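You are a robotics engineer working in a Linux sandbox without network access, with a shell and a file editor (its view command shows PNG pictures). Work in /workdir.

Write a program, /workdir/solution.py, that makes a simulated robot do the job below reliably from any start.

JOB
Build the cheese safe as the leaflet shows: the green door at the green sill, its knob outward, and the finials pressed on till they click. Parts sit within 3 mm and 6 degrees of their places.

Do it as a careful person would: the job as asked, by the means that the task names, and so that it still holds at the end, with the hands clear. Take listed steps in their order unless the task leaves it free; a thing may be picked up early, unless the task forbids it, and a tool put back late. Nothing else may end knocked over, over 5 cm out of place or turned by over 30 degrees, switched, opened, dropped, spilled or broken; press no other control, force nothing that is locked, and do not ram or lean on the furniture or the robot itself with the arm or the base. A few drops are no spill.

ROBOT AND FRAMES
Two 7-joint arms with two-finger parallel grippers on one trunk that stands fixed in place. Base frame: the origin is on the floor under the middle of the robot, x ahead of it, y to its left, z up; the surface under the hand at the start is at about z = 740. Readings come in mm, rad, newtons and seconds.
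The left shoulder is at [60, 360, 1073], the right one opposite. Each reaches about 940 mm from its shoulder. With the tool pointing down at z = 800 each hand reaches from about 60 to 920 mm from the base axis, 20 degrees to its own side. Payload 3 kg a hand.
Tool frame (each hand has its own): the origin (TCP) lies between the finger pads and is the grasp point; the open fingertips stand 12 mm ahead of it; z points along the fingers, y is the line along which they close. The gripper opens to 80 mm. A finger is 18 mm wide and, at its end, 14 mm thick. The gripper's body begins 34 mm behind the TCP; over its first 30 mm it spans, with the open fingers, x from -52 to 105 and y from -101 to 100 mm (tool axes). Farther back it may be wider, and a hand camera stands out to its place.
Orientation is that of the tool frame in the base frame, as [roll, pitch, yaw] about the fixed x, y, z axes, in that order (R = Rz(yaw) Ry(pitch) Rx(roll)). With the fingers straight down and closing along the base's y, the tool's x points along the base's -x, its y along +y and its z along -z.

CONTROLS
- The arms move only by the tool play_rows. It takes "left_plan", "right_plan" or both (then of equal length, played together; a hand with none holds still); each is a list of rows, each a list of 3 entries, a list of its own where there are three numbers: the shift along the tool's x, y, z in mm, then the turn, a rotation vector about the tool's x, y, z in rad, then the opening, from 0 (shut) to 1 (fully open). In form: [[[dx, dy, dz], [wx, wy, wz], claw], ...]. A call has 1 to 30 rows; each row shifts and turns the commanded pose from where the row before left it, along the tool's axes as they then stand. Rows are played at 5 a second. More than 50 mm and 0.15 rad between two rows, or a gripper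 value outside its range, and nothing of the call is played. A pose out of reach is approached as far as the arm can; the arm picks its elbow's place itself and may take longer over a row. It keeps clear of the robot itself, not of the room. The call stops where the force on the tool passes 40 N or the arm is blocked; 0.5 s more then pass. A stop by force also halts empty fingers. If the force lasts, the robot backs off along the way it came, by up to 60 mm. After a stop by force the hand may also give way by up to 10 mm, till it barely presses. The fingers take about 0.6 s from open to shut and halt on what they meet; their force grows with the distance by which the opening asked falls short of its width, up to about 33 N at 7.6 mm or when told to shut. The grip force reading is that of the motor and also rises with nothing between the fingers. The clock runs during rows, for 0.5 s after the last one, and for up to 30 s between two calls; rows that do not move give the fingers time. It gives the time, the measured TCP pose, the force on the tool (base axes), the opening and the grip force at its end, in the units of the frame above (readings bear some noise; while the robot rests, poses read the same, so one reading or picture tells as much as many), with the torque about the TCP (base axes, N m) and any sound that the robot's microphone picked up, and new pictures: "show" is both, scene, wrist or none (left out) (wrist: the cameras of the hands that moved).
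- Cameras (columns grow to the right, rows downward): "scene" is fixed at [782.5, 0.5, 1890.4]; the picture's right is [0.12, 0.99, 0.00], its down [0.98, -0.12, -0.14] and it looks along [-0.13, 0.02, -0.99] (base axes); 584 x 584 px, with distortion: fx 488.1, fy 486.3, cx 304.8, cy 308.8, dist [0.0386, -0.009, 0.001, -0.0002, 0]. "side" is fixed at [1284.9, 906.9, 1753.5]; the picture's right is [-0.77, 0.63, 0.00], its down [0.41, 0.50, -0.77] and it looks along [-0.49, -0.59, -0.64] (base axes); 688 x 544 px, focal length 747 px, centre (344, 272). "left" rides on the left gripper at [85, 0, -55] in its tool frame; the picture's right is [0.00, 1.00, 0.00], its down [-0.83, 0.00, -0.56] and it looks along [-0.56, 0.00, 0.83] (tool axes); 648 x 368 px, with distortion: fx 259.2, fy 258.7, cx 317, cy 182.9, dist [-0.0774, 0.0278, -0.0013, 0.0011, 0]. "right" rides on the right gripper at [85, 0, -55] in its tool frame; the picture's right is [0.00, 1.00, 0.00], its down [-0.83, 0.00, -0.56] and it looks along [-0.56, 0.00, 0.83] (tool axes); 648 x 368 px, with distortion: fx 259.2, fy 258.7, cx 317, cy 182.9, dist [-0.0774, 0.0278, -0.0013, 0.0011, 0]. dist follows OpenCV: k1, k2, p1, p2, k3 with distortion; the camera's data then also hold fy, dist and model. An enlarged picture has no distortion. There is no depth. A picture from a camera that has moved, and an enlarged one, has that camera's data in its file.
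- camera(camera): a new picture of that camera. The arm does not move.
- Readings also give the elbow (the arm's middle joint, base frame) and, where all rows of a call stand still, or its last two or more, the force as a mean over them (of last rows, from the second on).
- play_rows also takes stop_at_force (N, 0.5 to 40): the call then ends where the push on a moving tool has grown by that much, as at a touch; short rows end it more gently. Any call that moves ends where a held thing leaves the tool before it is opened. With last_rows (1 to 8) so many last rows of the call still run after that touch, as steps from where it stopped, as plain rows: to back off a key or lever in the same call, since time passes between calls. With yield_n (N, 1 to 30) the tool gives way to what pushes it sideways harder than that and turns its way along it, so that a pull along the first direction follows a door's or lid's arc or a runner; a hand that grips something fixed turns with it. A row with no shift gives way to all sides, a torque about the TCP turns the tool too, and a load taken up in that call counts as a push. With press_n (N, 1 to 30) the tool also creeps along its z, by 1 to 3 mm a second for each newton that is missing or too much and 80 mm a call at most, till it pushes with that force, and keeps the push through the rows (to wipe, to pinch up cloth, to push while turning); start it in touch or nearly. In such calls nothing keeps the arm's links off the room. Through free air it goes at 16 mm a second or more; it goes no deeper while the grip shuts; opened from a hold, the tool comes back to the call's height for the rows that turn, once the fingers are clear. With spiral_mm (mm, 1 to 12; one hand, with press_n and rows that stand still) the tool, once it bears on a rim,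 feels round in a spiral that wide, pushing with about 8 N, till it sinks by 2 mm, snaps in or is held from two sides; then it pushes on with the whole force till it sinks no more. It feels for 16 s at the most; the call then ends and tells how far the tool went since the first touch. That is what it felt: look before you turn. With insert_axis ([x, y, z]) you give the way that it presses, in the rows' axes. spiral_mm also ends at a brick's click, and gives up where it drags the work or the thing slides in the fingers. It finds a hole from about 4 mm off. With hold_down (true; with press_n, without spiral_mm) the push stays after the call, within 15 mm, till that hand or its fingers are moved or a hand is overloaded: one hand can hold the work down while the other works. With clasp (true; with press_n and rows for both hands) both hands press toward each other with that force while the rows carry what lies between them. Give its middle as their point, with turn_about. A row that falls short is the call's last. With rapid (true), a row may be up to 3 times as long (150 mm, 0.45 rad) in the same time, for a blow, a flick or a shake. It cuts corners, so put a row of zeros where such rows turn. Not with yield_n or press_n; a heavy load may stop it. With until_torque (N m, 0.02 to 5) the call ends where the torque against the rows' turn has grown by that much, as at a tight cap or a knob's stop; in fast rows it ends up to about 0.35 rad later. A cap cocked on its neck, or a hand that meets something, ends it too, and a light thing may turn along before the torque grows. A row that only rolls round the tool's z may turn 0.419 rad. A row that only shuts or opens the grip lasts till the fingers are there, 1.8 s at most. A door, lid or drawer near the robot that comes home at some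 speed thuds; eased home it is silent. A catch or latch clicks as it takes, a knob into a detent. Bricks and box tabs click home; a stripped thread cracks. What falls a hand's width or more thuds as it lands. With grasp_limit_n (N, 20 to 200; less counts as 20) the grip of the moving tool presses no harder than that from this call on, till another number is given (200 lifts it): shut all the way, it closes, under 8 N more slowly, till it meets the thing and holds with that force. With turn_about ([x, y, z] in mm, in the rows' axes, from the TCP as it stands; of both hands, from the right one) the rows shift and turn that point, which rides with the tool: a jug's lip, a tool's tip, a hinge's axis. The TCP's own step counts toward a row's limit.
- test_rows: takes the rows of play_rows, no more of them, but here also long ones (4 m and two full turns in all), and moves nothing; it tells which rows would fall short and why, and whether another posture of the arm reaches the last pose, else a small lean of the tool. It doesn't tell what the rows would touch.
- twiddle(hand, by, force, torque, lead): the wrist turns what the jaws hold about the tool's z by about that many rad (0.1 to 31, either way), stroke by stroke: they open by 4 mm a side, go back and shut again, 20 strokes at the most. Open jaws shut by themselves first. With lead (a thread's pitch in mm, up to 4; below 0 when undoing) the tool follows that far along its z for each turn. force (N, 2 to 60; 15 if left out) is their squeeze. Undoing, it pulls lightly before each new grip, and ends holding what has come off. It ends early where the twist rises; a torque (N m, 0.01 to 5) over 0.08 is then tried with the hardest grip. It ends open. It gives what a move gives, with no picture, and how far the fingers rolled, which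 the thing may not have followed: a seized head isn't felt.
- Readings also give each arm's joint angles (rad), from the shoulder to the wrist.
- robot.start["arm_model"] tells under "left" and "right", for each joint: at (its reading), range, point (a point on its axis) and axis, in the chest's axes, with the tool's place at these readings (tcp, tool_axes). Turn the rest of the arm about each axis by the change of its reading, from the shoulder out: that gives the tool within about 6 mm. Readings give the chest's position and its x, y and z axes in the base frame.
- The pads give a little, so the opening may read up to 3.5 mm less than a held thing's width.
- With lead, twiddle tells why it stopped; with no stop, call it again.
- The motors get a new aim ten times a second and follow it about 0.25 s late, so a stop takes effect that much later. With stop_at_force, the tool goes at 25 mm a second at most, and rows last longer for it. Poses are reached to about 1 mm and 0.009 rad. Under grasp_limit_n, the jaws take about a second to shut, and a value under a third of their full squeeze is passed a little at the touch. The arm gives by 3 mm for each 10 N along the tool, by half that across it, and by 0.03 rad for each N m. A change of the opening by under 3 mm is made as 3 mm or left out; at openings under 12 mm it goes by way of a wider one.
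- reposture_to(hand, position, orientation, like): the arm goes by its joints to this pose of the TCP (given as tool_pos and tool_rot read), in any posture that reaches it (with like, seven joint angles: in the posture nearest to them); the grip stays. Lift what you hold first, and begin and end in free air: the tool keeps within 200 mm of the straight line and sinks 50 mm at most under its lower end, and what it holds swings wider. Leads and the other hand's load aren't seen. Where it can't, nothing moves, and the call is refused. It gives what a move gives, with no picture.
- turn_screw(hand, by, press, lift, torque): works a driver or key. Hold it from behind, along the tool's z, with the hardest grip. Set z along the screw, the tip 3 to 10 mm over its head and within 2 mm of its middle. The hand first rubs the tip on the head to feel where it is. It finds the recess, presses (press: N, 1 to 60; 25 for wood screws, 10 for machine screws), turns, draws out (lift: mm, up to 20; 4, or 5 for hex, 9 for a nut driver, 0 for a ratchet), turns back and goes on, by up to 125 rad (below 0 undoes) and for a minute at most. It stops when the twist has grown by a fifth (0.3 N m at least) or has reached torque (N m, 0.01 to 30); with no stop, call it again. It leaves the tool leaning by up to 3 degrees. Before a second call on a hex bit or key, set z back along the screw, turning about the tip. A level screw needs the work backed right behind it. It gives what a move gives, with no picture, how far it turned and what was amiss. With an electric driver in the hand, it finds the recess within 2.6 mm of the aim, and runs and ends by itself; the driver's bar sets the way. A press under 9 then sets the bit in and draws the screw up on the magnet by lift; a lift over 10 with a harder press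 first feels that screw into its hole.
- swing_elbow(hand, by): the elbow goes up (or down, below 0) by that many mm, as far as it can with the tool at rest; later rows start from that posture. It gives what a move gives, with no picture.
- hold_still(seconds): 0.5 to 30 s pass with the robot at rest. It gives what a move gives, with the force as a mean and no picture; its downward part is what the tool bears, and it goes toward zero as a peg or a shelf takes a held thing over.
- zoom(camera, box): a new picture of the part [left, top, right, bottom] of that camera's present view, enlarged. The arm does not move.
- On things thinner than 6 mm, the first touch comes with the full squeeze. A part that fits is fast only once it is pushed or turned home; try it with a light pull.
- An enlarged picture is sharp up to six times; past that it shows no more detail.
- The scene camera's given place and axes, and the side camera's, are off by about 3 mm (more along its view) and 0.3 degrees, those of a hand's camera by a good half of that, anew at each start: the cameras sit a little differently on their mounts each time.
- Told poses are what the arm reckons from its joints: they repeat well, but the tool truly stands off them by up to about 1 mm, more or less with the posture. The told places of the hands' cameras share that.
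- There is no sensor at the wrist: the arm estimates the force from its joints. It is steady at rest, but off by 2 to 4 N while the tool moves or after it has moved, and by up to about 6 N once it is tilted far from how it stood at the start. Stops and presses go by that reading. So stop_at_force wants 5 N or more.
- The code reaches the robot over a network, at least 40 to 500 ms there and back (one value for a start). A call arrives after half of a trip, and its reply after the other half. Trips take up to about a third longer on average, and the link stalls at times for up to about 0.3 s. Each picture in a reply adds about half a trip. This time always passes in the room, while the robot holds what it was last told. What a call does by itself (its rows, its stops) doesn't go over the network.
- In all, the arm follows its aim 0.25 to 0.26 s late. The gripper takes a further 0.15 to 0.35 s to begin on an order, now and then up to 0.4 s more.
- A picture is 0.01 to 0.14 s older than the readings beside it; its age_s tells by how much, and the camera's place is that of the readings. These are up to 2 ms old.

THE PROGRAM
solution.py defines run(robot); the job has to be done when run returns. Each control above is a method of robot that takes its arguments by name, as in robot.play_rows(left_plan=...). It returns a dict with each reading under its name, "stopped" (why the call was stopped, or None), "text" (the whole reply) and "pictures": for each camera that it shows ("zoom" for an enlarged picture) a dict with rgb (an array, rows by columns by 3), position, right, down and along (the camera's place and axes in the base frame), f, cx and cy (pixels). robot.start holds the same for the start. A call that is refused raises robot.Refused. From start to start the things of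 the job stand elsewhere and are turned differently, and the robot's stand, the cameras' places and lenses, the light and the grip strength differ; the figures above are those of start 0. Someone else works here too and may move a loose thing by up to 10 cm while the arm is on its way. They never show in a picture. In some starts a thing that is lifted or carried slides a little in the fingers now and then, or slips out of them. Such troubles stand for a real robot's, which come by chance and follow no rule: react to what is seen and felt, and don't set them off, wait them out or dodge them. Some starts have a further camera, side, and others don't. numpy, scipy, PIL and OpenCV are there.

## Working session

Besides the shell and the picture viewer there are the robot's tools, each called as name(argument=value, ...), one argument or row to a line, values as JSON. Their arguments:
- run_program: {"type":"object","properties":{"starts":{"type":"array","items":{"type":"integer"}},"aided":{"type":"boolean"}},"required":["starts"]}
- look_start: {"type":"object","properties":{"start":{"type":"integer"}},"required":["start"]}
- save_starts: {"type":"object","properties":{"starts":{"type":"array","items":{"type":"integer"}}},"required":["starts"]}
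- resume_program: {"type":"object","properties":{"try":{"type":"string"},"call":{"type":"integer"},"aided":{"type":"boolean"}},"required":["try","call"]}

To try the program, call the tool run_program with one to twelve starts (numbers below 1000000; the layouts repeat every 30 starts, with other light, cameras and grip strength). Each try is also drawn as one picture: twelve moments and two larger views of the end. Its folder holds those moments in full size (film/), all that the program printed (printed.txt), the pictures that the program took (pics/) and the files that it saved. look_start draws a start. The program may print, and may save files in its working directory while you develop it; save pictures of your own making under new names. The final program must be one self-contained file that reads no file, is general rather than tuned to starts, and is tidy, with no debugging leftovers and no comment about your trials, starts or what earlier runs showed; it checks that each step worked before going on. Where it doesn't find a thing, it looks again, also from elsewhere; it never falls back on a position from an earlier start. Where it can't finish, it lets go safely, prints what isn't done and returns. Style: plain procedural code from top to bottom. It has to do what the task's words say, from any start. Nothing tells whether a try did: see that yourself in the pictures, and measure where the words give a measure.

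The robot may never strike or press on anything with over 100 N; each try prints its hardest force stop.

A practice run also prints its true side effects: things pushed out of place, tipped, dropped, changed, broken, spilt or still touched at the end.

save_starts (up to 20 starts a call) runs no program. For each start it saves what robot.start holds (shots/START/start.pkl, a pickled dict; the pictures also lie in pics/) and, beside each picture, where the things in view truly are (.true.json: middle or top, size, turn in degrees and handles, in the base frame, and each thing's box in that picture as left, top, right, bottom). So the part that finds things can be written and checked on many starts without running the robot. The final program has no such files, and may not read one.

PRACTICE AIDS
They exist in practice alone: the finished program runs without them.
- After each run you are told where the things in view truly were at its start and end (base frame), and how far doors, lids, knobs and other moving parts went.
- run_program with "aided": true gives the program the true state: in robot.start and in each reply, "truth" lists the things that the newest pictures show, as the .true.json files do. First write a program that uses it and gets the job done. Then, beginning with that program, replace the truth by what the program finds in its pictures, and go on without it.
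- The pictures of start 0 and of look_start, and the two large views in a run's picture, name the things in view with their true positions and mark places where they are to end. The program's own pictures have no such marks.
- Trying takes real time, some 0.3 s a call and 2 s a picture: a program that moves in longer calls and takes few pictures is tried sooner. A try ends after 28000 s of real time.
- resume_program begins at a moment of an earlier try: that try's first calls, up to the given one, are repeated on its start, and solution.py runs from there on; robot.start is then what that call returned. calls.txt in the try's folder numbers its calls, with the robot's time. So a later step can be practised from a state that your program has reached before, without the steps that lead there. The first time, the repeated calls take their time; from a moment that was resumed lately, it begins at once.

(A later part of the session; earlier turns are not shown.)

```bash
cd /workdir; cat src/d_arm.py
```

```text
# ---------------------------------------------------------------- the arms' reach and room

HANDS = ("left", "right")
SIDE = {"left": 1, "right": -1}
STATE = {}            # the robot, its last reading, and what is kept for each hand
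THINGS = {}           # name -> kind, pose, and the thing or hand that bears it
REST_POSTURE = np.array([0.0, 0.0, 0.0, 1.9, 0.0, 1.2, -0.8])
HIGH = TABLE + 330    # where an empty hand travels
CLEAR = TABLE + 250   # where its fingers are over everything but the leaflet
DOWN = turn("y", 180)  # fingers down, camera toward the robot
NEAR = 30.0           # gaps wider than this are not worked out


def arm_model(start, hand):
    model, chest = start["arm_model"][hand], frame(np.array(start["chest axes"]).T, start["chest position"])
    return {"at": np.array(model["at"]), "range": np.array(model["range"]), "points": carry(chest, model["point"]),
            "axes": unit(model["axis"]) @ chest[:3, :3].T, "tool": chest @ frame(np.array(model["tool_axes"]).T, model["tcp"])}


def arm_at(arm, postures):
    """For n postures: a point on each joint's axis, the axes, and the tool's pose."""
    angles = (postures - arm["at"])[..., None, None]
    cross = np.cross(np.eye(3), arm["axes"][:, None])
    joints = np.tile(np.eye(4), (len(postures), 7, 1, 1))
    joints[..., :3, :3] += np.sin(angles) * cross + (1 - np.cos(angles)) * (cross @ cross)
    joints[..., :3, 3] = arm["points"] - (joints[..., :3, :3] @ arm["points"][..., None])[..., 0]
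    for k in range(1, 7):
        joints[:, k] = joints[:, k - 1] @ joints[:, k]
    points = (joints[..., :3, :3] @ arm["points"][..., None])[..., 0] + joints[..., :3, 3]
    return points, (joints[..., :3, :3] @ arm["axes"][..., None])[..., 0], joints[:, 6] @ arm["tool"]


def follow(arm, postures, poses, rounds, toward=None):
    """The postures that reach the poses with the least joint motion (or nearest to toward), and by how many mm they miss."""
    for k in range(rounds + 1):
        points, axes, tools = arm_at(arm, postures)
        spin = Rotation.from_matrix(poses[:, :3, :3] @ tools[:, :3, :3].transpose(0, 2, 1)).as_rotvec()
        error = np.hstack([(poses[:, :3, 3] - tools[:, :3, 3]) / 1000, spin])
        if k == rounds:
            return postures, np.linalg.norm(error * [1000, 1000, 1000, 200, 200, 200], axis=1)
        columns = np.concatenate([np.cross(axes, tools[:, None, :3, 3] - points) / 1000, axes], 2)
        drift = 0.3 * (toward - postures) * [1, 1, 1, 0, 1, 0, 0] if toward is not None and k < rounds - 3 else 0 * postures
        wanted = error[..., None] - columns.transpose(0, 2, 1) @ drift[..., None]
        step = drift + (columns @ np.linalg.solve(columns.transpose(0, 2, 1) @ columns + 1e-4 * np.eye(6), wanted))[..., 0]
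        step /= np.maximum(np.abs(step).max(1, keepdims=True) / 0.6, 1)
        postures = np.clip(postures + step, *arm["range"].T)


def strain(arm, postures, miss):
    """A cost for postures near a joint's end or full stretch, or with the elbow behind the stand; infinite where they will not do."""
    room = np.minimum(postures - arm["range"][:, 0], arm["range"][:, 1] - postures)
    room[:, 3] = np.minimum(room[:, 3], postures[:, 3] - 0.6)
    room[:, 6] -= 0.15
    behind = -arm_at(arm, postures)[0][:, 3, 0]
    cost = (np.maximum(0.6 - room, 0) ** 2).sum(1) * 8 + np.maximum(behind, 0) / 25
    return np.where((miss < 2) & (room.min(1) > 0.13) & (behind < 50), cost, np.inf)


def postures_for(arm, poses):
    """For each pose a few postures, the elbow further in or out and the wrist either way round, and their strain."""
    seeds = np.array([REST_POSTURE + [-0.6 * swing, 0.3, swing, -0.2, 0, 0, roll] for swing in (0, -0.8, 0.8) for roll in (-1.5, 1.5)])
    seeds = np.tile(seeds, (len(poses), 1))
    postures, miss = follow(arm, seeds, np.repeat(poses, 6, 0), 16, seeds)
    cost = strain(arm, postures, miss) + 0.3 * postures[:, 2] ** 2 + 0.1 * postures[:, 4] ** 2
    return postures.reshape(-1, 6, 7), cost.reshape(-1, 6)


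def gaps(poses, boxes, obstacles):
    """For each pose, the least gap between the boxes that ride on it and the obstacles (below 0: they overlap)."""
    least = np.full(len(poses), NEAR)
    a, half_a = poses[:, None] @ np.array([b[0] for b in boxes]), np.array([b[1] for b in boxes])
    b, half_b = np.array([b[0] for b in obstacles]), np.array([b[1] for b in obstacles])
    span_a, span_b = (np.abs(a[..., :3, :3]) @ half_a[..., None])[..., 0], (np.abs(b[:, :3, :3]) @ half_b[..., None])[..., 0]
    n, i, j = np.nonzero((np.abs(a[:, :, None, :3, 3] - b[:, :3, 3]) < span_a[:, :, None] + span_b + NEAR).all(-1))
    own, other = a[n, i, :3, :3], b[j, :3, :3]
    own_axes, other_axes = own.transpose(0, 2, 1), other.transpose(0, 2, 1)
    axes = unit(np.concatenate([own_axes, other_axes, np.cross(own_axes[:, :, None], other_axes[:, None]).reshape(-1, 9, 3)], 1))
    gap = (np.abs(axes @ (a[n, i, :3, 3] - b[j, :3, 3])[..., None]) - np.abs(axes @ own) @ half_a[i, :, None]
           - np.abs(axes @ other) @ half_b[j, :, None])[..., 0]
    np.minimum.at(least, n, np.where(np.abs(axes).sum(-1) > 0.5, gap, -np.inf).max(1))
    return least


def link_gaps(arm, postures, obstacles):
    """The least gap between the obstacles and the wrist and forearm."""
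    points, axes, tools = arm_at(arm, postures)
    least = np.full(len(postures), NEAR)
    for z, link in ((tools[:, :3, 2], box((-135, 135), (-55, 55), (-55, 55))),
                    (unit(points[:, 4] - points[:, 3]), box((-60, 60), (-125, 125), (-420, 55)))):
        y = unit(axes[:, 5] - z * (axes[:, 5] * z).sum(1, keepdims=True))
        poses = np.tile(np.eye(4), (len(postures), 1, 1))
        poses[:, :3] = np.stack([np.cross(y, z), y, z, points[:, 5]], -1)
        least = np.minimum(least, gaps(poses, [link], obstacles))
    return least


def boxes_of(name, which="bulk"):
    return placed(THINGS[name]["pose"], SHAPES[THINGS[name]["kind"]][which])


def room_of(name, margin=0):
    """The corners of the room that a thing takes, with a margin round it."""
    return corners_of([(pose, half + margin) for pose, half in boxes_of(name)])


def obstacles_but(*names):
    things = [name for name, thing in THINGS.items() if name not in names and thing["on"] not in HANDS]
    return [box((200, 1400), (-900, 900), (TABLE - 100, TABLE))] + [b for name in things for b in boxes_of(name)]


def sweep(a, b, long_way, count):
    """count poses on the way from a to b, which turns about the upright the short or the long way round."""
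    spin = Rotation.from_matrix(b[:3, :3] @ a[:3, :3].T)
    z, w = spin.as_quat()[2:]
    yaw = (2 * np.arctan2(z, w) + np.pi) % (2 * np.pi) - np.pi
    tip = (Rotation.from_rotvec(-yaw * UP) * spin).as_rotvec()
    yaw -= 2 * np.pi * np.copysign(long_way, yaw)
    parts = np.arange(1, count + 1)[:, None] / count
    poses = np.tile(np.eye(4), (count, 1, 1))
    poses[:, :3, :3] = (Rotation.from_rotvec(parts * yaw * UP) * Rotation.from_rotvec(parts * tip)).as_matrix() @ a[:3, :3]
    poses[:, :3, 3] = a[:3, 3] + parts * (b[:3, 3] - a[:3, 3])
    return poses


def at_height(pose, z):
    return raised(pose, z - pose[2, 3])


def aloft(hand, pose):
    """The pose raised to travelling height and, far out, drawn in toward the shoulder."""
    out = (pose[:3, 3] - STATE["arm"][hand]["points"][1]) * [1, 1, 0]
    return shift(*-unit(out) * np.clip(np.linalg.norm(out) - 660, 0, 90)) @ at_height(pose, HIGH + 80 * (lean(pose @ DOWN) > 45))


def backed(poses, distance):
    """The tool's poses drawn back, as straight up as what lies between the open fingers allows."""
    poses, across = poses.copy(), poses[..., :3, 1]
    poses[..., :3, 3] += unit(UP - across * across[..., 2:]) * distance
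    return poses


def way_gaps(poses, boxes, obstacles):
    """The least gap round the boxes as the tool comes down on each pose."""
    return gaps(np.concatenate([backed(poses, distance) for distance in (0, 15, 35, 60, 90)]), boxes, obstacles).reshape(5, -1).min(0)


def pose_costs(hand, poses, opening, obstacles):
    """What it costs this hand to stand at each pose."""
    gap = np.minimum(way_gaps(poses, PALM, obstacles), way_gaps(poses, finger_boxes(opening), obstacles) + 3)
    free = np.flatnonzero((gap > np.clip(5 - STATE["setbacks"], 1, 4)) & (np.abs(poses[:, 2, 1]) < 0.72))
    cost = np.full(len(poses), np.inf)
    if len(free):
        postures, costs = postures_for(STATE["arm"][hand], poses[free])
        found = np.isfinite(costs)
        costs[found] += np.where(link_gaps(STATE["arm"][hand], postures[found], obstacles) > 10, 0, np.inf)
        cost[free] = costs.min(1) + 4 / gap[free]
    return cost


def path_costs(hand, postures, paths, obstacles):
    """What it costs to follow each path of poses from its posture, as the arm would."""
    arm, cost = STATE["arm"][hand], np.zeros(len(paths))
    for k in range(paths.shape[1]):
        live = np.flatnonzero(np.isfinite(cost))
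        if len(live):
            postures[live], miss = follow(arm, postures[live], paths[live, k], 3)
            gap = link_gaps(arm, postures[live], obstacles)
            cost[live] = np.where(gap > 10, np.maximum(cost[live], strain(arm, postures[live], miss)), np.inf)
    return cost


def variety(size):
    """Random costs, so that a step that keeps failing is tried in other ways."""
    return STATE["dice"].random(size) * np.clip(STATE["setbacks"] - 1, 0, 3)


def carrying_height(name, option):
    """The tool's height at which the gripped thing passes over all others but the leaflet."""
    corners = carry(inverse(option["grip"]), corners_of(SHAPES[THINGS[name]["kind"]]["bulk"]))
    hangs = -min((corners @ option[end][2, :3]).min() for end in ("pick", "place"))
    return max(corners_of(obstacles_but(name, "leaflet"))[:, 2].max() + 30 + hangs, CLEAR + 10)


def carry_plans(name, grips, goals, spare):
    """Yields ways to take a thing to one of the goals, the easiest first. The jaws open by spare more than it is thick.
    grips: (cost, the tool's pose on the thing, its turns that leave it looking the same, thickness); goals: (cost, pose, the step that ends the move)."""
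    obstacles, thing, options = obstacles_but(name), THINGS[name], []
    for hand in HANDS if goals else ():
        for grip_cost, grip, turns, thick in grips:
            picks = thing["pose"] @ turns @ grip
            places = np.concatenate([goal @ turns @ grip for _, goal, _ in goals])
            pick_costs = np.where(way_gaps(picks, PALM, boxes_of(name)) > 0, pose_costs(hand, picks, thick + spare, obstacles), np.inf)
            if not np.isfinite(pick_costs).any():
                continue
            costs = grip_cost + pick_costs[:, None] + pose_costs(hand, places, thick + spare, obstacles)
            costs += np.repeat([cost for cost, _, _ in goals], len(turns)) + variety(costs.shape)
            costs += 0.1 * (3 - np.einsum("aij,bij->ab", picks[:, :3, :3], places[:, :3, :3]))
            for a, b in zip(*np.nonzero(np.isfinite(costs))):
                options.append({"cost": costs[a, b], "hand": hand, "grip": grip, "pick": picks[a], "place": places[b],
                                "finish": goals[b // len(turns)][2], "thick": thick, "opening": thick + spare})
    options.sort(key=lambda option: option["cost"])
    for first in range(0, min(len(options), 400), 40):
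        plans = [plan for hand in HANDS for plan in with_paths(name, [o for o in options[first:first + 40] if o["hand"] == hand])]
        yield from sorted(plans, key=lambda plan: plan["cost"])[:4]


def with_paths(name, options):
    """Those options (of one hand) that can be carried through, each with its first posture and its way."""
    if not options:
        return []
    hand, obstacles, plans = options[0]["hand"], obstacles_but(name), []
    postures, costs = postures_for(STATE["arm"][hand], np.array([aloft(hand, option["pick"]) for option in options]))
    for number, option in enumerate(options):
        high = carrying_height(name, option)
        lifted, over = at_height(option["pick"], high), at_height(option["place"], high)
        load = placed(inverse(option["grip"]), SHAPES[THINGS[name]["kind"]]["bulk"])
        for long_way in (0, 1):
            across = sweep(lifted, over, long_way, 14)
            if gaps(across, PALM + load, obstacles).min() > 10:
                stops = [aloft(hand, lifted), at_height(lifted, CLEAR), option["pick"], lifted, over, option["place"], at_height(over, CLEAR), aloft(hand, over)]
                path = np.concatenate([across if a is lifted else sweep(a, b, 0, 2) for a, b in zip(stops, stops[1:])])
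                plans += [dict(option, number=number, posture=posture, high=high, across=across, path=path, cost=option["cost"] + 0.3 * cost + long_way)
                          for posture, cost in zip(postures[number], costs[number]) if np.isfinite(cost)]
    if not plans:
        return []
    costs = path_costs(hand, np.array([plan["posture"] for plan in plans]), np.array([plan["path"] for plan in plans]), obstacles)
    plans = [dict(plan, cost=plan["cost"] + cost) for plan, cost in zip(plans, costs) if np.isfinite(cost)]
    return list({plan["number"]: plan for plan in sorted(plans, key=lambda plan: -plan["cost"])}.values())
```

```bash
cd /workdir; sed -n 1,330p src/g_job.py
```

```text
# ---------------------------------------------------------------- the job

def grips_of(height, yaws, tilts, turns, thick, offset=0, cost=0):
    """Grips at a height on a thing's axis, offset toward the camera; tilt 0 is along that axis, and above 0 the camera dips."""
    return [(cost + min((tilt / 25) ** 2, 4), shift(0, 0, height) @ turn("z", yaw) @ DOWN @ shift(offset, 0, 0) @ turn("y", -tilt), turns, thick)
            for yaw in yaws for tilt in tilts]


def side_grips(height, yaws, tilts, turns, cost=0):
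    """Grips from the side, short enough of the axis for the fingertips to clear what the thing lies on."""
    return [grip for sign in (-1, 1) for grip in grips_of(height, yaws, sign * np.array(tilts), turns, 24, sign * 5.5, cost)]


def askew(grips):
    """The grips, each also turned a little either way; the fingers turn the thing true as they shut."""
    return [(cost, grip, np.concatenate([turns @ grip @ turn("z", skew) @ inverse(grip) for skew in (0, -12, 12)]), thick + 3)
            for cost, grip, turns, thick in grips]


def slab_grips(kind, yaws):
    """The pads go under the top rail, beside the door's knob, so that the rail rests on them; failing that, on the rail."""
    return (grips_of(112, yaws, (0, 8, -8, 14, -14), TURNS[kind], 2, 23)
            + grips_of(129, yaws, (0, 10, 20, -15, -30), TURNS[kind], 6, 23, 4))


def rough_grips(name):
    """Grips on a finial from above, at any angle to its axis."""
    pose = THINGS[name]["pose"]
    middle = inverse(pose) @ along(UP, carry(pose, FINIAL_MIDDLE), pose[:3, 2])
    return [(height + 3 * abs(np.sin(2 * yaw * DEG)) + (tilt / 30) ** 2, middle @ shift(0, 0, height) @ turn("z", yaw) @ DOWN @ turn("y", tilt),
             spins(360), FINIAL_HIGH * abs(np.sin(yaw * DEG)) + 24 * abs(np.cos(yaw * DEG)))
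            for height in (5, 9) for yaw in range(0, 360, 30) for tilt in range(-45, 46, 15)]


SQUARE = (0, 90, 180, 270)
GRIPS = {"post": grips_of(135, SQUARE, (0, 15, -15, -30), TURNS["post"], 24),
         "panel": slab_grips("panel", (90,)),
         "door": slab_grips("door", (90, 270)),
         "roof": grips_of(32, (0,), (0,), TURNS["roof"], 26) + grips_of(32, (0,), (15, -15, -30), TURNS["roof"], 26, 0, 1.5),
         "finial": grips_of(17, (0,), (0, 20, -20, -40), TURNS["finial"], 24) + grips_of(23, (0,), (0,), spins(15), 24, 0, 2)}
FALLEN_POST_GRIPS = [grip for height, tilts, cost in (
    (138, (20, 45, 60, 70, 80, 90), 5), (124, (45, 60, 75, 90), 4), (100, (60, 75, 90), 4), (60, (90, 105, 120), 1),
    (35, (90, 105, 120), 0), (14, (90, 100, 110, 120, 135), 1), (2, (90, 100, 110, 120, 135), 2))
    for grip in side_grips(height, SQUARE, tilts, TURNS["post"], cost)]
HEMMED_POST_GRIPS = askew([grip for height in range(12, 133, 8) for grip in side_grips(height, SQUARE, (95, 108), TURNS["post"])])
LOW_POST_GRIPS = [grip for height in (8, 75) for grip in grips_of(height, SQUARE, (90, -90, 120, -120), TURNS["post"], 24)]
LYING_FINIAL_GRIPS = side_grips(16, (0,), (60, 70, 80, 90), spins(180))
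UPENDED_FINIAL_GRIPS = side_grips(16, (0,), (120, 135, 150), spins(30))
LEDGES = [turn("z", yaw) @ shift(82, y, ROOF_TOP) for yaw in SQUARE for y in (-25, 0, 25)]
# How high over its seat a part may first touch, and from how high it is measured against the safe.
ENTRY = {"post": TENON, "panel": POST_HIGH, "door": POST_HIGH, "roof": PIN_TOP - POST_HIGH, "finial": PIN_TOP - ROOF_TOP}
HOVER = {"post": 60, "panel": PIN_TOP + 25, "door": PIN_TOP + 25, "roof": 45, "finial": 30}
PROBES = [(0, 0), (1.5, 0), (-1.5, 0), (0, 1.5), (0, -1.5), (3, 0), (-3, 0), (1.5, 1.5), (-1.5, -1.5), (1.5, -1.5), (-1.5, 1.5),
          (0, 3), (0, -3), (4.5, 0), (-4.5, 0)]
MEETING = shift(560, 0, TABLE + 420)   # where the hands pass a post
ROUNDS = 40           # how often the work may be taken up again in all
PATIENCE = 8          # and how often without a part coming into place


def move_held(name, pose, step=FAST):
    """Moves the hand so that the thing it holds comes to the pose."""
    hand = THINGS[name]["on"]
    move(hand, pose @ inverse(THINGS[name]["pose"]) @ tool(hand), step=step)


def easiest(costs):
    """Of each hand's costs, the hand and the choice that cost least; the other hand is parked."""
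    costs = np.array([costs[hand] for hand in HANDS])
    if not np.isfinite(costs).any():
        raise Trouble("no hand reaches there")
    which, best = np.unravel_index((costs + variety(costs.shape)).argmin(), costs.shape)
    park(HANDS[1 - which])
    return HANDS[which], best


def approach(name, plans):
    """Goes over the thing for the first plan that the arm can follow, and gives that plan."""
    for plan in islice(plans, 10):
        hand = plan["hand"]
        park(other_hand(hand))
        STATE["opening"][hand] = plan["opening"]
        travel(hand, aloft(hand, plan["pick"]), plan["posture"])
        if reaches(hand, plan["path"]):
            return plan
    raise Trouble(f"there is no way to move the {name}")


def last_look(name, hand):
    """Puts right where a thing is from just over it."""
    thing, views = THINGS[name], [look(hand, room_of(name, 10))]
    kind, axes = thing["kind"], frame(None, room_of(name).mean(0))
    if kind in FLAT:
        refit(name, views, (6, 6, 0.5, 0, 0, 4), axes, [thing["pose"] @ turn("y", tip) for tip in (0, -7, 7)])
        thing["pose"] = levelled(thing["pose"])
    else:
        refit(name, views, (6, 6, 2, 0, 0, 0 if kind == "finial" and upright(name) else 4), axes)
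    if kind == "finial":
        rest_finial(name)
    if kind == "door" and agreement(views, KNOB, thing["pose"] @ turn("z", 180)) > max(agreement(views, KNOB, thing["pose"]), 0):
        thing["pose"] = thing["pose"] @ turn("z", 180)
        raise Trouble("the door's knob is on its other side")


def close_on(name, hand, pose, thick):
    if feel_to(hand, pose, 10) > 3:
        raise Trouble(f"the fingers met something near the {name}")
    set_jaws(hand, 0)
    if not max(min(thick, 24) - 5, 1) < reading(hand, "width") < thick + 3:
        raise Trouble(f"the fingers did not close on the {name}")


def take(name, plan):
    """Picks a thing up as planned and carries it over its goal."""
    hand, thing = plan["hand"], THINGS[name]
    on_thing = inverse(thing["pose"]) @ plan["pick"]
    distance = room_of(name)[:, 2].max() + 32 - plan["pick"][2, 3]
    hover = backed(plan["pick"], distance)
    move(hand, at_height(hover, max(hover[2, 3], CLEAR)), hover, step=30)
    last_look(name, hand)
    pick = thing["pose"] @ on_thing
    move(hand, backed(pick, distance - 10), step=SLOW)
    close_on(name, hand, pick, plan["thick"])
    thing.update(way_back=dict(plan, home=inverse(THINGS["rack"]["pose"]) @ thing["pose"], bearer=thing["on"]), on=hand, pose=tool(hand) @ inverse(plan["grip"]))
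    move(hand, raised(STATE["aim"][hand], 25), step=6)
    rise(hand, plan["high"])
    move(hand, *plan["across"])


def measure(name, bearer, seat, earlier=()):
    """Measures the held part and, unless that hides it, what is to bear it, in one picture."""
    hand, kind = THINGS[name]["on"], THINGS[name]["kind"]
    mouth = carry(THINGS[bearer]["pose"] @ seat, corners_of([box((-60, 60), (-60, 60), (0, ENTRY[kind]))]))
    views = [look(hand, np.vstack([room_of(name, 8), mouth]))]
    refit_held(name, views)
    if kind != "roof":
        refit_bearer(bearer, [*earlier, *views])
    return views


def measure_panel(name, bearer):
    """Measures a held panel and what is to bear it. The other hand's camera sees its face; its own sees it
    edge-on, which tells best where it is sideways."""
    hand = THINGS[name]["on"]
    own = look(hand)
    refit_bearer(bearer, [own])
    across = look_across(other_hand(hand), np.vstack([room_of(name, 30), room_of(bearer)]), THINGS[name]["pose"][:3, 0])
    refit_held(name, [own, in_step(across, bearer)])
    refit(name, [own], (0, 3, 0, 2, 0, 1.5), tool(hand), least=0)


def between_posts(seat, hand):
    """A panel's seat put right to where the tops of its two posts are seen, as these may lean a little."""
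    tops = []
    for end in carry(seat, [(0, -PITCH, 0), (0, PITCH, 0)]):
        post = min(named("post"), key=lambda name: np.linalg.norm(THINGS[name]["pose"][:3, 3] - end))
        pose = THINGS[post]["pose"]
        view = look(hand, carry(pose, corners_of([box((-25, 25), (-25, 25), (100, PIN_TOP))])))
        seen, support = fit([view], POST_TOP, pose, (3, 3, 0, 0, 0, 2), None, boxes_but(post))
        tops.append((seen if support > 0.4 else pose)[:3, 3])
    return along(UP, np.mean(tops, 0), np.cross(tops[1] - tops[0], UP))


def come_over(name, pose):
    """Brings the held thing down exactly to a pose, and tells whether nothing was in its way.
    Friction leaves the arm a little off, but alike each time it comes down."""
    thing, hand = THINGS[name], THINGS[name]["on"]
    if feel_to(hand, pose @ inverse(thing["pose"]) @ tool(hand), 10) > 4:
        return False
    for _ in range(3):
        change = at_height(levelled(pose), 0) @ inverse(at_height(levelled(thing["pose"]), 0))
        if np.abs(carry(change, room_of(name)) - room_of(name)).max() < 0.4:
            break
        aim = change @ STATE["aim"][hand]
        move(hand, raised(aim, 6), aim, step=GENTLE)
    return True


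def enters(name, bearer):
    """Lowers a held panel a little and looks whether both corners went down.
    One that catches turns it in the fingers, with a force too small to feel."""
    thing, hand = THINGS[name], THINGS[name]["on"]
    before = carry(thing["pose"], PANEL_FEET)
    if feel_to(hand, raised(STATE["aim"][hand], -12), 8, 2) > 3:
        return False
    measure_panel(name, bearer)
    return (before - carry(thing["pose"], PANEL_FEET))[:, 2].min() > 9.5


def lower(name, goal, entry, started=lambda: True):
    """Lowers the held thing on to the goal and tells whether it got there; if not, it is lifted clear again."""
    thing, hand = THINGS[name], THINGS[name]["on"]
    if come_over(name, raised(goal, entry + 4)) and started():
        feel_to(hand, raised(STATE["aim"][hand], goal[2, 3] - thing["pose"][2, 3] - 9), 8)
    height = thing["pose"][2, 3] - goal[2, 3]
    if abs(height) > 6:
        move(hand, raised(STATE["aim"][hand], max(HOVER[thing["kind"]] - height, 6)), step=SLOW)
    if height < -6:
        raise Trouble(f"there is nothing under the {name}")
    return height < 6


def feel_in(name, bearer, seat, entry):
    """Brings a held post, roof or finial into a seat; after a miss it is measured again and tried a little aside.
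    A post is measured where its end shows against the dark of the socket."""
    thing, hand = THINGS[name], THINGS[name]["on"]
    from_high = measure(name, bearer, seat)
    for attempt, (ahead, aside) in enumerate(PROBES[:1] + PROBES):
        hover = (HOVER[thing["kind"]] + 7 * (attempt % 3)) * UP
        if thing["kind"] == "post":
            sight = camera_view(hand)["pose"][:3, 3] - thing["pose"][:3, 3]
            sight -= 12 * unit(sight * [1, 1, 0])
            hover = sight * hover[2] / sight[2] - 12 * unit(sight * [1, 1, 0])
        move_held(name, shift(*hover) @ THINGS[bearer]["pose"] @ seat, 25)
        measure(name, bearer, seat, from_high if thing["kind"] == "finial" else [])
        side = unit(tool(hand)[:3, 1] * [1, 1, 0])
        if lower(name, shift(*(ahead * np.cross(side, UP) + aside * side)) @ THINGS[bearer]["pose"] @ seat, entry):
            return
    raise Trouble(f"the {name} would not go in")


def slide_in(name, bearer, seat, entry):
    """Brings a held panel into its grooves or its slot. It is measured from beside them, where it hides neither post."""
    thing, hand = THINGS[name], THINGS[name]["on"]
    shoulder = carry(inverse(THINGS[bearer]["pose"] @ seat), STATE["arm"][hand]["points"][1])
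    for aside, ahead in PROBES:
        move_held(name, THINGS[bearer]["pose"] @ seat @ shift(np.copysign(40, shoulder[0]), 0, HOVER["panel"]), 25)
        measure_panel(name, bearer)
        goal = THINGS[bearer]["pose"] @ seat
        if gaps((goal @ inverse(thing["pose"]) @ tool(hand))[None], PALM, obstacles_but(name))[0] < 0 or lean(thing["pose"]) > 18:
            raise Trouble(f"the {name} has swung in the fingers")
        goal = (between_posts(goal, hand) if bearer == "floor" else goal) @ shift(aside, ahead, 0)
        move_held(name, raised(goal, HOVER["panel"]), 20)
        if lower(name, goal, entry, partial(enters, name, bearer)):
            return
    raise Trouble(f"the {name} would not go in")


def straighten(name, slot):
    """Stands a panel that has swung in the fingers on its low corner, beside its slot in the rack, and rolls it upright."""
    thing, hand = THINGS[name], THINGS[name]["on"]
    foot = PANEL_FEET[carry(thing["pose"], PANEL_FEET)[:, 2].argmin()]
    inward = np.sign(carry(inverse(slot), THINGS["rack"]["pose"][:3, 3])[0])
    spot = carry(slot, foot + [20 * inward, 0, SLOT_DEEP])
    move(hand, shift(*(spot - carry(thing["pose"], foot)) * [1, 1, 0]) @ STATE["aim"][hand], step=20)
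    if not 2 < feel_to(hand, raised(STATE["aim"][hand], spot[2] - carry(thing["pose"], foot)[2] - 10), 6) < 16:
        rise(hand, tool(hand)[2, 3] + 150, SLOW)
        raise Trouble(f"the {name} did not touch the rack where it should")
    corner, start = thing["pose"] @ shift(*foot), STATE["aim"][hand]
    rolled = sweep(corner, levelled(corner), 0, 12) @ inverse(corner)
    play(hand, [frame(start[:3, :3], point) for point in carry_each(rolled, start[:3, 3])], GENTLE, press_n=12)
    thing["pose"] = rolled[-1] @ corner @ shift(*-foot)
    move(hand, raised(STATE["aim"][hand], HOVER["panel"] - SLOT_DEEP), step=20)


def let_go(name, opening):
    hand = THINGS[name]["on"]
    THINGS[name]["on"] = None
    set_jaws(hand, opening)
    move(hand, backed(STATE["aim"][hand], 40), step=SLOW)


def bear_down(hand, force, clicks=np.inf):
    """Pushes down from a light touch, harder and harder, up to the force or till more than so many clicks were heard."""
    touch = STATE["aim"][hand]
    for depth in range(2, 36, 2):
        if STATE["clicks"] > clicks or reading(hand, "force")[2] > force or play(hand, [raised(touch, -depth)], step=1.5):
            break
        STATE["aim"][hand] = raised(touch, -depth)


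def press(hand, clicks, force):
    """Presses on a finial till it clicks, and eases off without pulling on it."""
    touch = STATE["aim"][hand]
    bear_down(hand, force, clicks)
    play(hand, [at_height(touch, tool(hand)[2, 3])], step=GENTLE)


def press_head(name):
    """Presses a finial that sits on its pin with the shut fingertips."""
    head, clicks = carry(THINGS[name]["pose"], [0, 0, FINIAL_HIGH + 12]), STATE["clicks"]
    poses = np.concatenate([shift(*head) @ spins(30) @ DOWN @ turn("y", tilt) for tilt in (0, 15, -15, 30)])
    hand, best = easiest({hand: pose_costs(hand, poses, 0, obstacles_but(name)) + np.repeat([0, 1, 1, 3], 12) for hand in HANDS})
    STATE["opening"][hand] = 0
    travel(hand, aloft(hand, poses[best]))
    move(hand, raised(poses[best], 40), raised(poses[best], 15), step=25)
    feel_to(hand, raised(poses[best], -4), 6, GENTLE)
    press(hand, clicks, 40)
    move(hand, raised(STATE["aim"][hand], 30), step=SLOW)


def set_in(name, plan):
    """Puts the held part into its place in the safe, lets go and looks whether it sits there or has stuck higher up."""
    hand, thing, clicks = plan["hand"], THINGS[name], STATE["clicks"]
    kind = thing["kind"]
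    seat = inverse(THINGS["floor"]["pose"]) @ plan["place"] @ inverse(plan["grip"])
    (slide_in if kind in FLAT else feel_in)(name, "floor", seat, ENTRY[kind])
    if kind == "finial":
        press(hand, clicks, 30)
    let_go(name, plan["opening"])
    thing.update(pose=THINGS["floor"]["pose"] @ seat, read=False, clicked=STATE["clicks"] > clicks)
    starts = [raised(thing["pose"], height) for height in (0, *np.arange(10, min(ENTRY[kind], 30) + 5, 6))]
    views = [look(hand, room_of(name, 15))] + ([in_step(look(other_hand(hand), room_of(name, 60)), "floor")] if kind in FLAT else [])
    refit(name, views, (3, 3, 3, 1, 1, 0 if kind == "finial" else 2), None, starts, 0.2)
    if not note_seat(name):
        raise Trouble(f"the {name} does not sit in its place")
    STATE["setbacks"] = 0


def set_down(name, plan):
    """Sets a held finial down on the planned spot and looks how it has come to rest."""
    hand, goal = plan["hand"], plan["place"] @ inverse(plan["grip"])
    move_held(name, raised(goal, 45), 25)
    if lean(goal) < 1:
        refit_held(name, [look(hand, room_of(name, 15))])
        if not lower(name, goal, 6):
            raise Trouble(f"something is in the way of the {name}")
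    else:
        feel_to(hand, raised(STATE["aim"][hand], -53), 7)
    let_go(name, plan["opening"])
    inspect_finial(name)


def meeting_costs(hand, poses):
    """What it costs this hand to come to each pose, along its fingers and from its own side."""
    costs = sum(pose_costs(hand, poses @ shift(0, 0, -back), OPEN, obstacles_but()) for back in (0, 190))
    return np.where(poses[:, 1, 2] * SIDE[hand] < 0.1, costs + 2 * poses[:, 2, 2] ** 2, np.inf)
```

```bash
cd /workdir; sed -n 330,649p src/g_job.py
```

```text
def setting_costs(hand, poses):
    """What it costs this hand to come down on each pose with a post."""
    return sum(pose_costs(hand, raised(poses, height), 44, obstacles_but()) for height in (0, 190))


def hand_over(name, grips):
    """Passes a held post to the other hand, which takes it by the easiest of the grips; gives that grip."""
    thing, hand = THINGS[name], PALM + finger_boxes(50)
    giver, taker = thing["on"], other_hand(thing["on"])
    offers = np.array([MEETING @ turn("z", yaw) @ turn("x", tip) @ turn("z", side) @ DOWN
                       for yaw in (0, -30, 30) for tip in range(-90, 91, 15) for side in (-90, 90)])
    takes = inverse(tool(giver)) @ thing["pose"] @ np.array([grip[1] for grip in grips])
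    costs = np.array([grip[0] + 3 * take[2, 2] + 60 / gap + meeting_costs(taker, offers @ take) if gap > 15 else np.full(len(offers), np.inf)
                      for grip, take, gap in zip(grips, takes, gaps(takes, hand, hand))]) + meeting_costs(giver, offers)
    if not np.isfinite(costs).any():
        raise Trouble(f"the hands cannot pass the {name}")
    which, offer = np.unravel_index((costs + variety(costs.shape)).argmin(), costs.shape)
    grip = grips[which][1]
    move(giver, at_height(aloft(giver, STATE["aim"][giver]), MEETING[2, 3]))
    travel(giver, offers[offer])
    STATE["opening"][taker] = 50
    travel(taker, thing["pose"] @ grip @ shift(0, 0, -190))
    try:
        move(taker, thing["pose"] @ grip @ shift(0, 0, -80), step=25)
        refit_held(name, [look(camera, room_of(name, 15)) for camera in HANDS])
        move(taker, thing["pose"] @ grip @ shift(0, 0, -55), step=SLOW)
        close_on(name, taker, thing["pose"] @ grip, 24)
        thing.update(on=taker, pose=tool(taker) @ inverse(grip), way_back=None)
    finally:
        empty = taker if thing["on"] == giver else giver
        set_jaws(empty, 50)
        play(empty, [STATE["aim"][empty] @ shift(0, 0, -190)], 20)
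        park(empty)
    return grip


def pass_and_set_in(name, plan):
    """Passes a held post from hand to hand till one that reaches a free seat has it by its top, and puts it in."""
    seats, height = THINGS["floor"]["pose"] @ np.array(SEATS["post"])[free_seats("post")], plan["grip"][2, 3]
    grips = {hand: [(cost + setting_costs(hand, seats @ grip).min(), grip) for cost, grip, _, _ in GRIPS["post"]] for hand in HANDS}
    able = [hand for hand in HANDS if min(cost for cost, _ in grips[hand]) < np.inf]
    if not able:
        raise Trouble(f"no hand reaches a seat for the {name}")
    while height > 80 or other_hand(THINGS[name]["on"]) not in able:
        height = hand_over(name, LOW_POST_GRIPS)[2, 3]
    hand = other_hand(THINGS[name]["on"])
    grip = hand_over(name, grips[hand])
    place = seats[setting_costs(hand, seats @ grip).argmin()] @ grip
    postures, costs = postures_for(STATE["arm"][hand], place[None])
    travel(hand, at_height(aloft(hand, place), MEETING[2, 3]), postures[0, costs.argmin()])
    move(hand, raised(place, 190))
    set_in(name, {"hand": hand, "place": place, "grip": grip, "opening": 44})


def put_back(name):
    """Returns a held thing to where it was taken; if that has failed before, sets it down where it is."""
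    thing = THINGS[name]
    hand, plan = thing["on"], thing["way_back"]
    if thing["kind"] not in FLAT or STATE["setbacks"] > PATIENCE:
        thing["way_back"] = None
    if plan:
        high = max(carrying_height(name, dict(plan, grip=inverse(thing["pose"]) @ tool(hand))), plan["high"])
        way = [at_height(pose, high) for pose in (plan["pick"], *plan["across"])]
        nearest = np.argmin([sum(apart(pose, at_height(tool(hand), high))) for pose in way])
        play(hand, [at_height(STATE["aim"][hand], high)], 20)
        play(hand, way[nearest::-1])
        move(hand, at_height(plan["pick"], min(high, tool(hand)[2, 3])))
    if not plan or plan["bearer"] != "rack":
        feel_to(hand, raised(STATE["aim"][hand], TABLE - room_of(name)[:, 2].min() - 4), 6)
    elif thing["kind"] in FLAT:
        measure_panel(name, "rack")
        if lean(thing["pose"]) > 5:
            straighten(name, THINGS["rack"]["pose"] @ plan["home"])
        slide_in(name, "rack", plan["home"], SLOT_DEEP)
    else:
        feel_in(name, "rack", plan["home"], SLOT_DEEP)
    let_go(name, plan["opening"] if plan else 50)


def free_hands():
    for hand in HANDS:
        if held_by(hand):
            put_back(held_by(hand))
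        elif tool(hand)[2, 3] < CLEAR - 5:
            set_jaws(hand, min(max(STATE["opening"][hand], reading(hand, "width") + 12, 36), OPEN))
            play(hand, [backed(STATE["aim"][hand], 40)], SLOW)


def plans_to_seats(name, seat_costs):
    kind = THINGS[name]["kind"]
    goals = [(cost, THINGS["floor"]["pose"] @ SEATS[kind][k], set_in) for k, cost in seat_costs.items() if upright(name)]
    return carry_plans(name, GRIPS[kind], goals, 44 if kind in FLAT else 20)


def supposing(poses, question):
    """The answer to the question if things were at these poses."""
    now = {name: THINGS[name]["pose"] for name in poses}
    for name, pose in poses.items():
        THINGS[name]["pose"] = pose
    answer = question()
    for name, pose in now.items():
        THINGS[name]["pose"] = pose
    return answer


def plans_to_pass(name):
    """Ways to lift a post, however it lies, for the other hand to take."""
    goals = [(0, THINGS[name]["pose"], pass_and_set_in)]
    return chain(carry_plans(name, FALLEN_POST_GRIPS + GRIPS["post"], goals, 14), carry_plans(name, HEMMED_POST_GRIPS, goals, 11))


def plans_to_ledge(name):
    """Ways to stand a finial on the edge of the safe's roof."""
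    goals = [(0, THINGS["floor"]["pose"] @ ledge, set_down) for ledge in LEDGES]
    return carry_plans(name, GRIPS["finial"] if upright(name) else LYING_FINIAL_GRIPS, goals, 14)


def barred_later(name, pose):
    """Whether a finial at this pose could not be taken once the safe is roofed."""
    roofed = {other: THINGS["floor"]["pose"] @ seat for kind in SEATS for other, seat in zip(named(kind), SEATS[kind])}
    return supposing({**roofed, name: pose}, lambda: next(plans_to_ledge(name), {"cost": np.inf})["cost"] > 8)


def plans_aside(name):
    """Ways to put a finial down in the open, on or beside the roof board, so that it can be taken from there."""
    board, pose = THINGS["board"]["pose"], THINGS[name]["pose"]
    side = np.sign(carry(inverse(board), THINGS["floor"]["pose"][:3, 3])[1])
    spots = [carry(board, (x, -side * 180, 0)) for x in (10, 90)] + [carry(board, (118, -side * y, BOARD_THICK)) for y in (0, 70)]
    rests = [np.eye(4)] if upright(name) else [shift(0, 0, 16) @ spin @ turn("y", 90) @ shift(*-FINIAL_MIDDLE) for spin in spins(45)]
    poses = np.array([shift(*spot) @ rest for spot in spots for rest in rests])
    room = gaps(poses, FINIAL["bulk"], boxes_but(name, "board"))
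    goals = [(0, goal, set_down) for gap, goal in zip(room, poses) if gap > 20 and not barred_later(name, goal)]
    if upright(name):
        return carry_plans(name, GRIPS["finial"], goals, 12)
    return carry_plans(name, UPENDED_FINIAL_GRIPS if lean(pose) > 150 else LYING_FINIAL_GRIPS + rough_grips(name), goals, 12)


def carry_out(name, plans):
    plan = approach(name, plans)
    STATE["in work"] = name
    take(name, plan)
    plan["finish"](name, plan)
    STATE["in work"] = None


def carry_first(choices):
    """Carries out the first of the (name, way to plan) for which there is a plan."""
    for name, way in choices:
        plans = way(name)
        first = next(plans, None)
        if first:
            return carry_out(name, chain([first], plans))
    raise Trouble("there is no way to take the next part")


def seat_choices(kind):
    """Shares out the free seats among the loose parts so that all are within reach; parts out of the rack and hard ones come first."""
    names, seats = loose(kind), free_seats(kind)
    costs = np.array([[next(plans_to_seats(name, {k: 0}), {"cost": 50})["cost"] for k in seats] for name in names])
    for row, column in sorted(zip(*linear_sum_assignment(costs)), key=lambda pair: (THINGS[names[pair[0]]]["on"] == "rack", -(costs[pair] % 50))):
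        yield names[row], partial(plans_to_seats, seat_costs={k: 0 if k == seats[column] else 10 for k in seats})


def read_posts(names):
    """Finds which way these posts' grooves face, unless that is known; one that is wrong in the safe counts as loose again."""
    names = [name for name in names if not THINGS[name].get("read")]
    views = look_round(np.vstack([room_of(name) for name in names]), 3 if names[0] in built() else 2) if names else []
    for name in names:
        seat = THINGS[name]["pose"]
        read_grooves(name, views)
        if name in built():
            THINGS[name].update({"pose": seat} if apart(seat, THINGS[name]["pose"])[1] < 45 else {"on": None})


def place_posts():
    for _ in range(16):
        read_posts(loose("post") or named("post"))
        if not loose("post"):
            return
        passes = [(name, plans_to_pass) for name in loose("post")]
        carry_first(chain((choice for choice in passes if not upright(choice[0])), seat_choices("post"), passes))
    raise Trouble("the posts would not all go in")


def place_roof():
    """The held roof hides the safe, so the hand that is to carry it looks first."""
    hand = next(plans_to_seats("roof", {0: 0}), {"hand": "left"})["hand"]
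    refit_bearer("floor", look_round(room_of("floor") + 100 * UP, 2, [hand]))
    carry_out("roof", plans_to_seats("roof", {0: 0}))


def place_finials():
    for name in loose("finial"):
        with suppress(Trouble):
            inspect_finial(name)
    for _ in range(16):
        if not free_seats("finial"):
            return
        ways = [partial(plans_to_seats, seat_costs=dict.fromkeys(free_seats("finial"), 0)), plans_to_ledge, plans_aside]
        carry_first((name, way) for way in ways for name in loose("finial"))
    raise Trouble("the finials would not all go on")


def press_finials():
    """Presses on the finials, the doubtful ones first, till a click has been heard for each."""
    for name in sorted(named("finial"), key=lambda name: THINGS[name].get("clicked", False)):
        if STATE["clicks"] < len(CORNERS):
            press_head(name)
    if STATE["clicks"] < len(CORNERS):
        raise Trouble("a finial has not clicked")


def clear_strays():
    """Moves aside each finial that lies too close to the floor, as far as the fingers can get at it yet."""
    for name in loose("finial"):
        if np.abs(carry(inverse(THINGS["floor"]["pose"]) @ THINGS[name]["pose"], FINIAL_MIDDLE)[:2]).max() < 230:
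            inspect_finial(name)
            plans = list(islice(plans_aside(name), 10)) if barred_later(name, THINGS[name]["pose"]) else []
            if plans:
                carry_out(name, plans)


def draw_floor_near(force):
    """Slides the floor, pressing on it with the force, to the middle between rack and roof board, near enough for both arms."""
    floor, rack = THINGS["floor"]["pose"], THINGS["rack"]["pose"]
    middle = (rack[:3, 3] + THINGS["roof"]["pose"][:3, 3]) / 2
    if built() or floor[0, 3] < max(rack[0, 3] - 35, 600) + 30:
        return
    home = shift(max(rack[0, 3] - 35, 600), middle[1], floor[2, 3]) @ turn("z", heading(rack) + np.round((heading(floor) - heading(rack)) / 90) * 90)
    toward = unit(carry(inverse(floor), home[:3, 3]))
    grips = np.concatenate([shift(*toward * lead + 12 * UP) @ spins(90) @ DOWN for lead in (20, 55, -15)])
    costs = {hand: sum(pose_costs(hand, raised(end, 8) @ grips, OPEN, obstacles_but("floor")) for end in (floor, home)) for hand in HANDS}
    if not np.isfinite(list(costs.values())).any():
        return
    hand, best = easiest({hand: cost + np.repeat([0, 0, 2], 4) for hand, cost in costs.items()})
    grip = grips[best]
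    STATE["opening"][hand] = 64
    travel(hand, at_height(home @ grip, HIGH))
    move(hand, raised(floor @ grip, 190))
    find_again("floor", [look(hand, room_of("floor", 60))])
    if apart(floor, THINGS["floor"]["pose"])[0] > 12:
        return
    floor = THINGS["floor"]["pose"]
    move(hand, raised(floor @ grip, 15), step=30)
    if feel_to(hand, raised(floor @ grip, -6), 6, GENTLE) > 2:
        before = tool(hand)
        for _ in range(3):
            bear_down(hand, force)
            if not play(hand, [at_height(home @ inverse(floor) @ before, STATE["aim"][hand][2, 3])], step=6):
                break
        set_pose("floor", at_height(levelled(tool(hand) @ inverse(before) @ floor), floor[2, 3]))
    play(hand, [raised(STATE["aim"][hand], 35)], step=SLOW)
    move(hand, raised(STATE["aim"][hand], 160))
    find_again("floor", [look(hand, room_of("floor", 80))])


def take_stock(round_number):
    """Looks over the table for the safe and for each part whose place is in doubt."""
    overview = survey(round_number)
    if not THINGS:
        find_kit(overview, round_number < 2)
    else:
        find_again("floor", overview)
        for name in ("rack", "board"):
            with suppress(Trouble):
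                find_again(name, overview)
    in_work = STATE.pop("in work", None)
    for name in loose(*SEATS):
        if name == in_work or (name in named("post") and THINGS[name]["on"] is None):
            lose(name)
    for name in missing("panel", "door", "roof"):
        find_slab(name, overview)
    for name in missing("post"):
        if name not in THINGS:
            find_posts(STATE["lost at"][name])
    if missing("post"):
        raise Trouble("a post was not found")
    for name in missing("finial"):
        find_finial(name, overview)


def build():
    for force in (16, 20, 24, 20, 16, 24):
        draw_floor_near(force)
    if loose("roof"):
        clear_strays()
    place_posts()
    for kind in FLAT:
        while loose(kind):
            carry_first(seat_choices(kind))
    if loose("roof"):
        place_roof()
    place_finials()
    press_finials()


def run(robot):
    begin(robot)
    for hand in HANDS:
        calibrate(hand)
    for round_number in range(ROUNDS):
        try:
            free_hands()
            take_stock(round_number)
            build()
            break
        except (Trouble, robot.Refused) as trouble:
            print("Taking stock again:", trouble)
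            STATE["setbacks"] += 1
        if STATE["setbacks"] > PATIENCE:
            break
    for step in (free_hands, free_hands, partial(park, "left"), partial(park, "right")):
        try:
            step()
        except (Trouble, robot.Refused) as trouble:
            print("While drawing back:", trouble)
    undone = [f"the {name} is not in place" for name in PARTS if name not in built()]
    undone += ["not every finial has clicked"] * (STATE["clicks"] < len(CORNERS))
    print("Not done: " + "; ".join(undone) if undone else "The cheese safe is built.")
```

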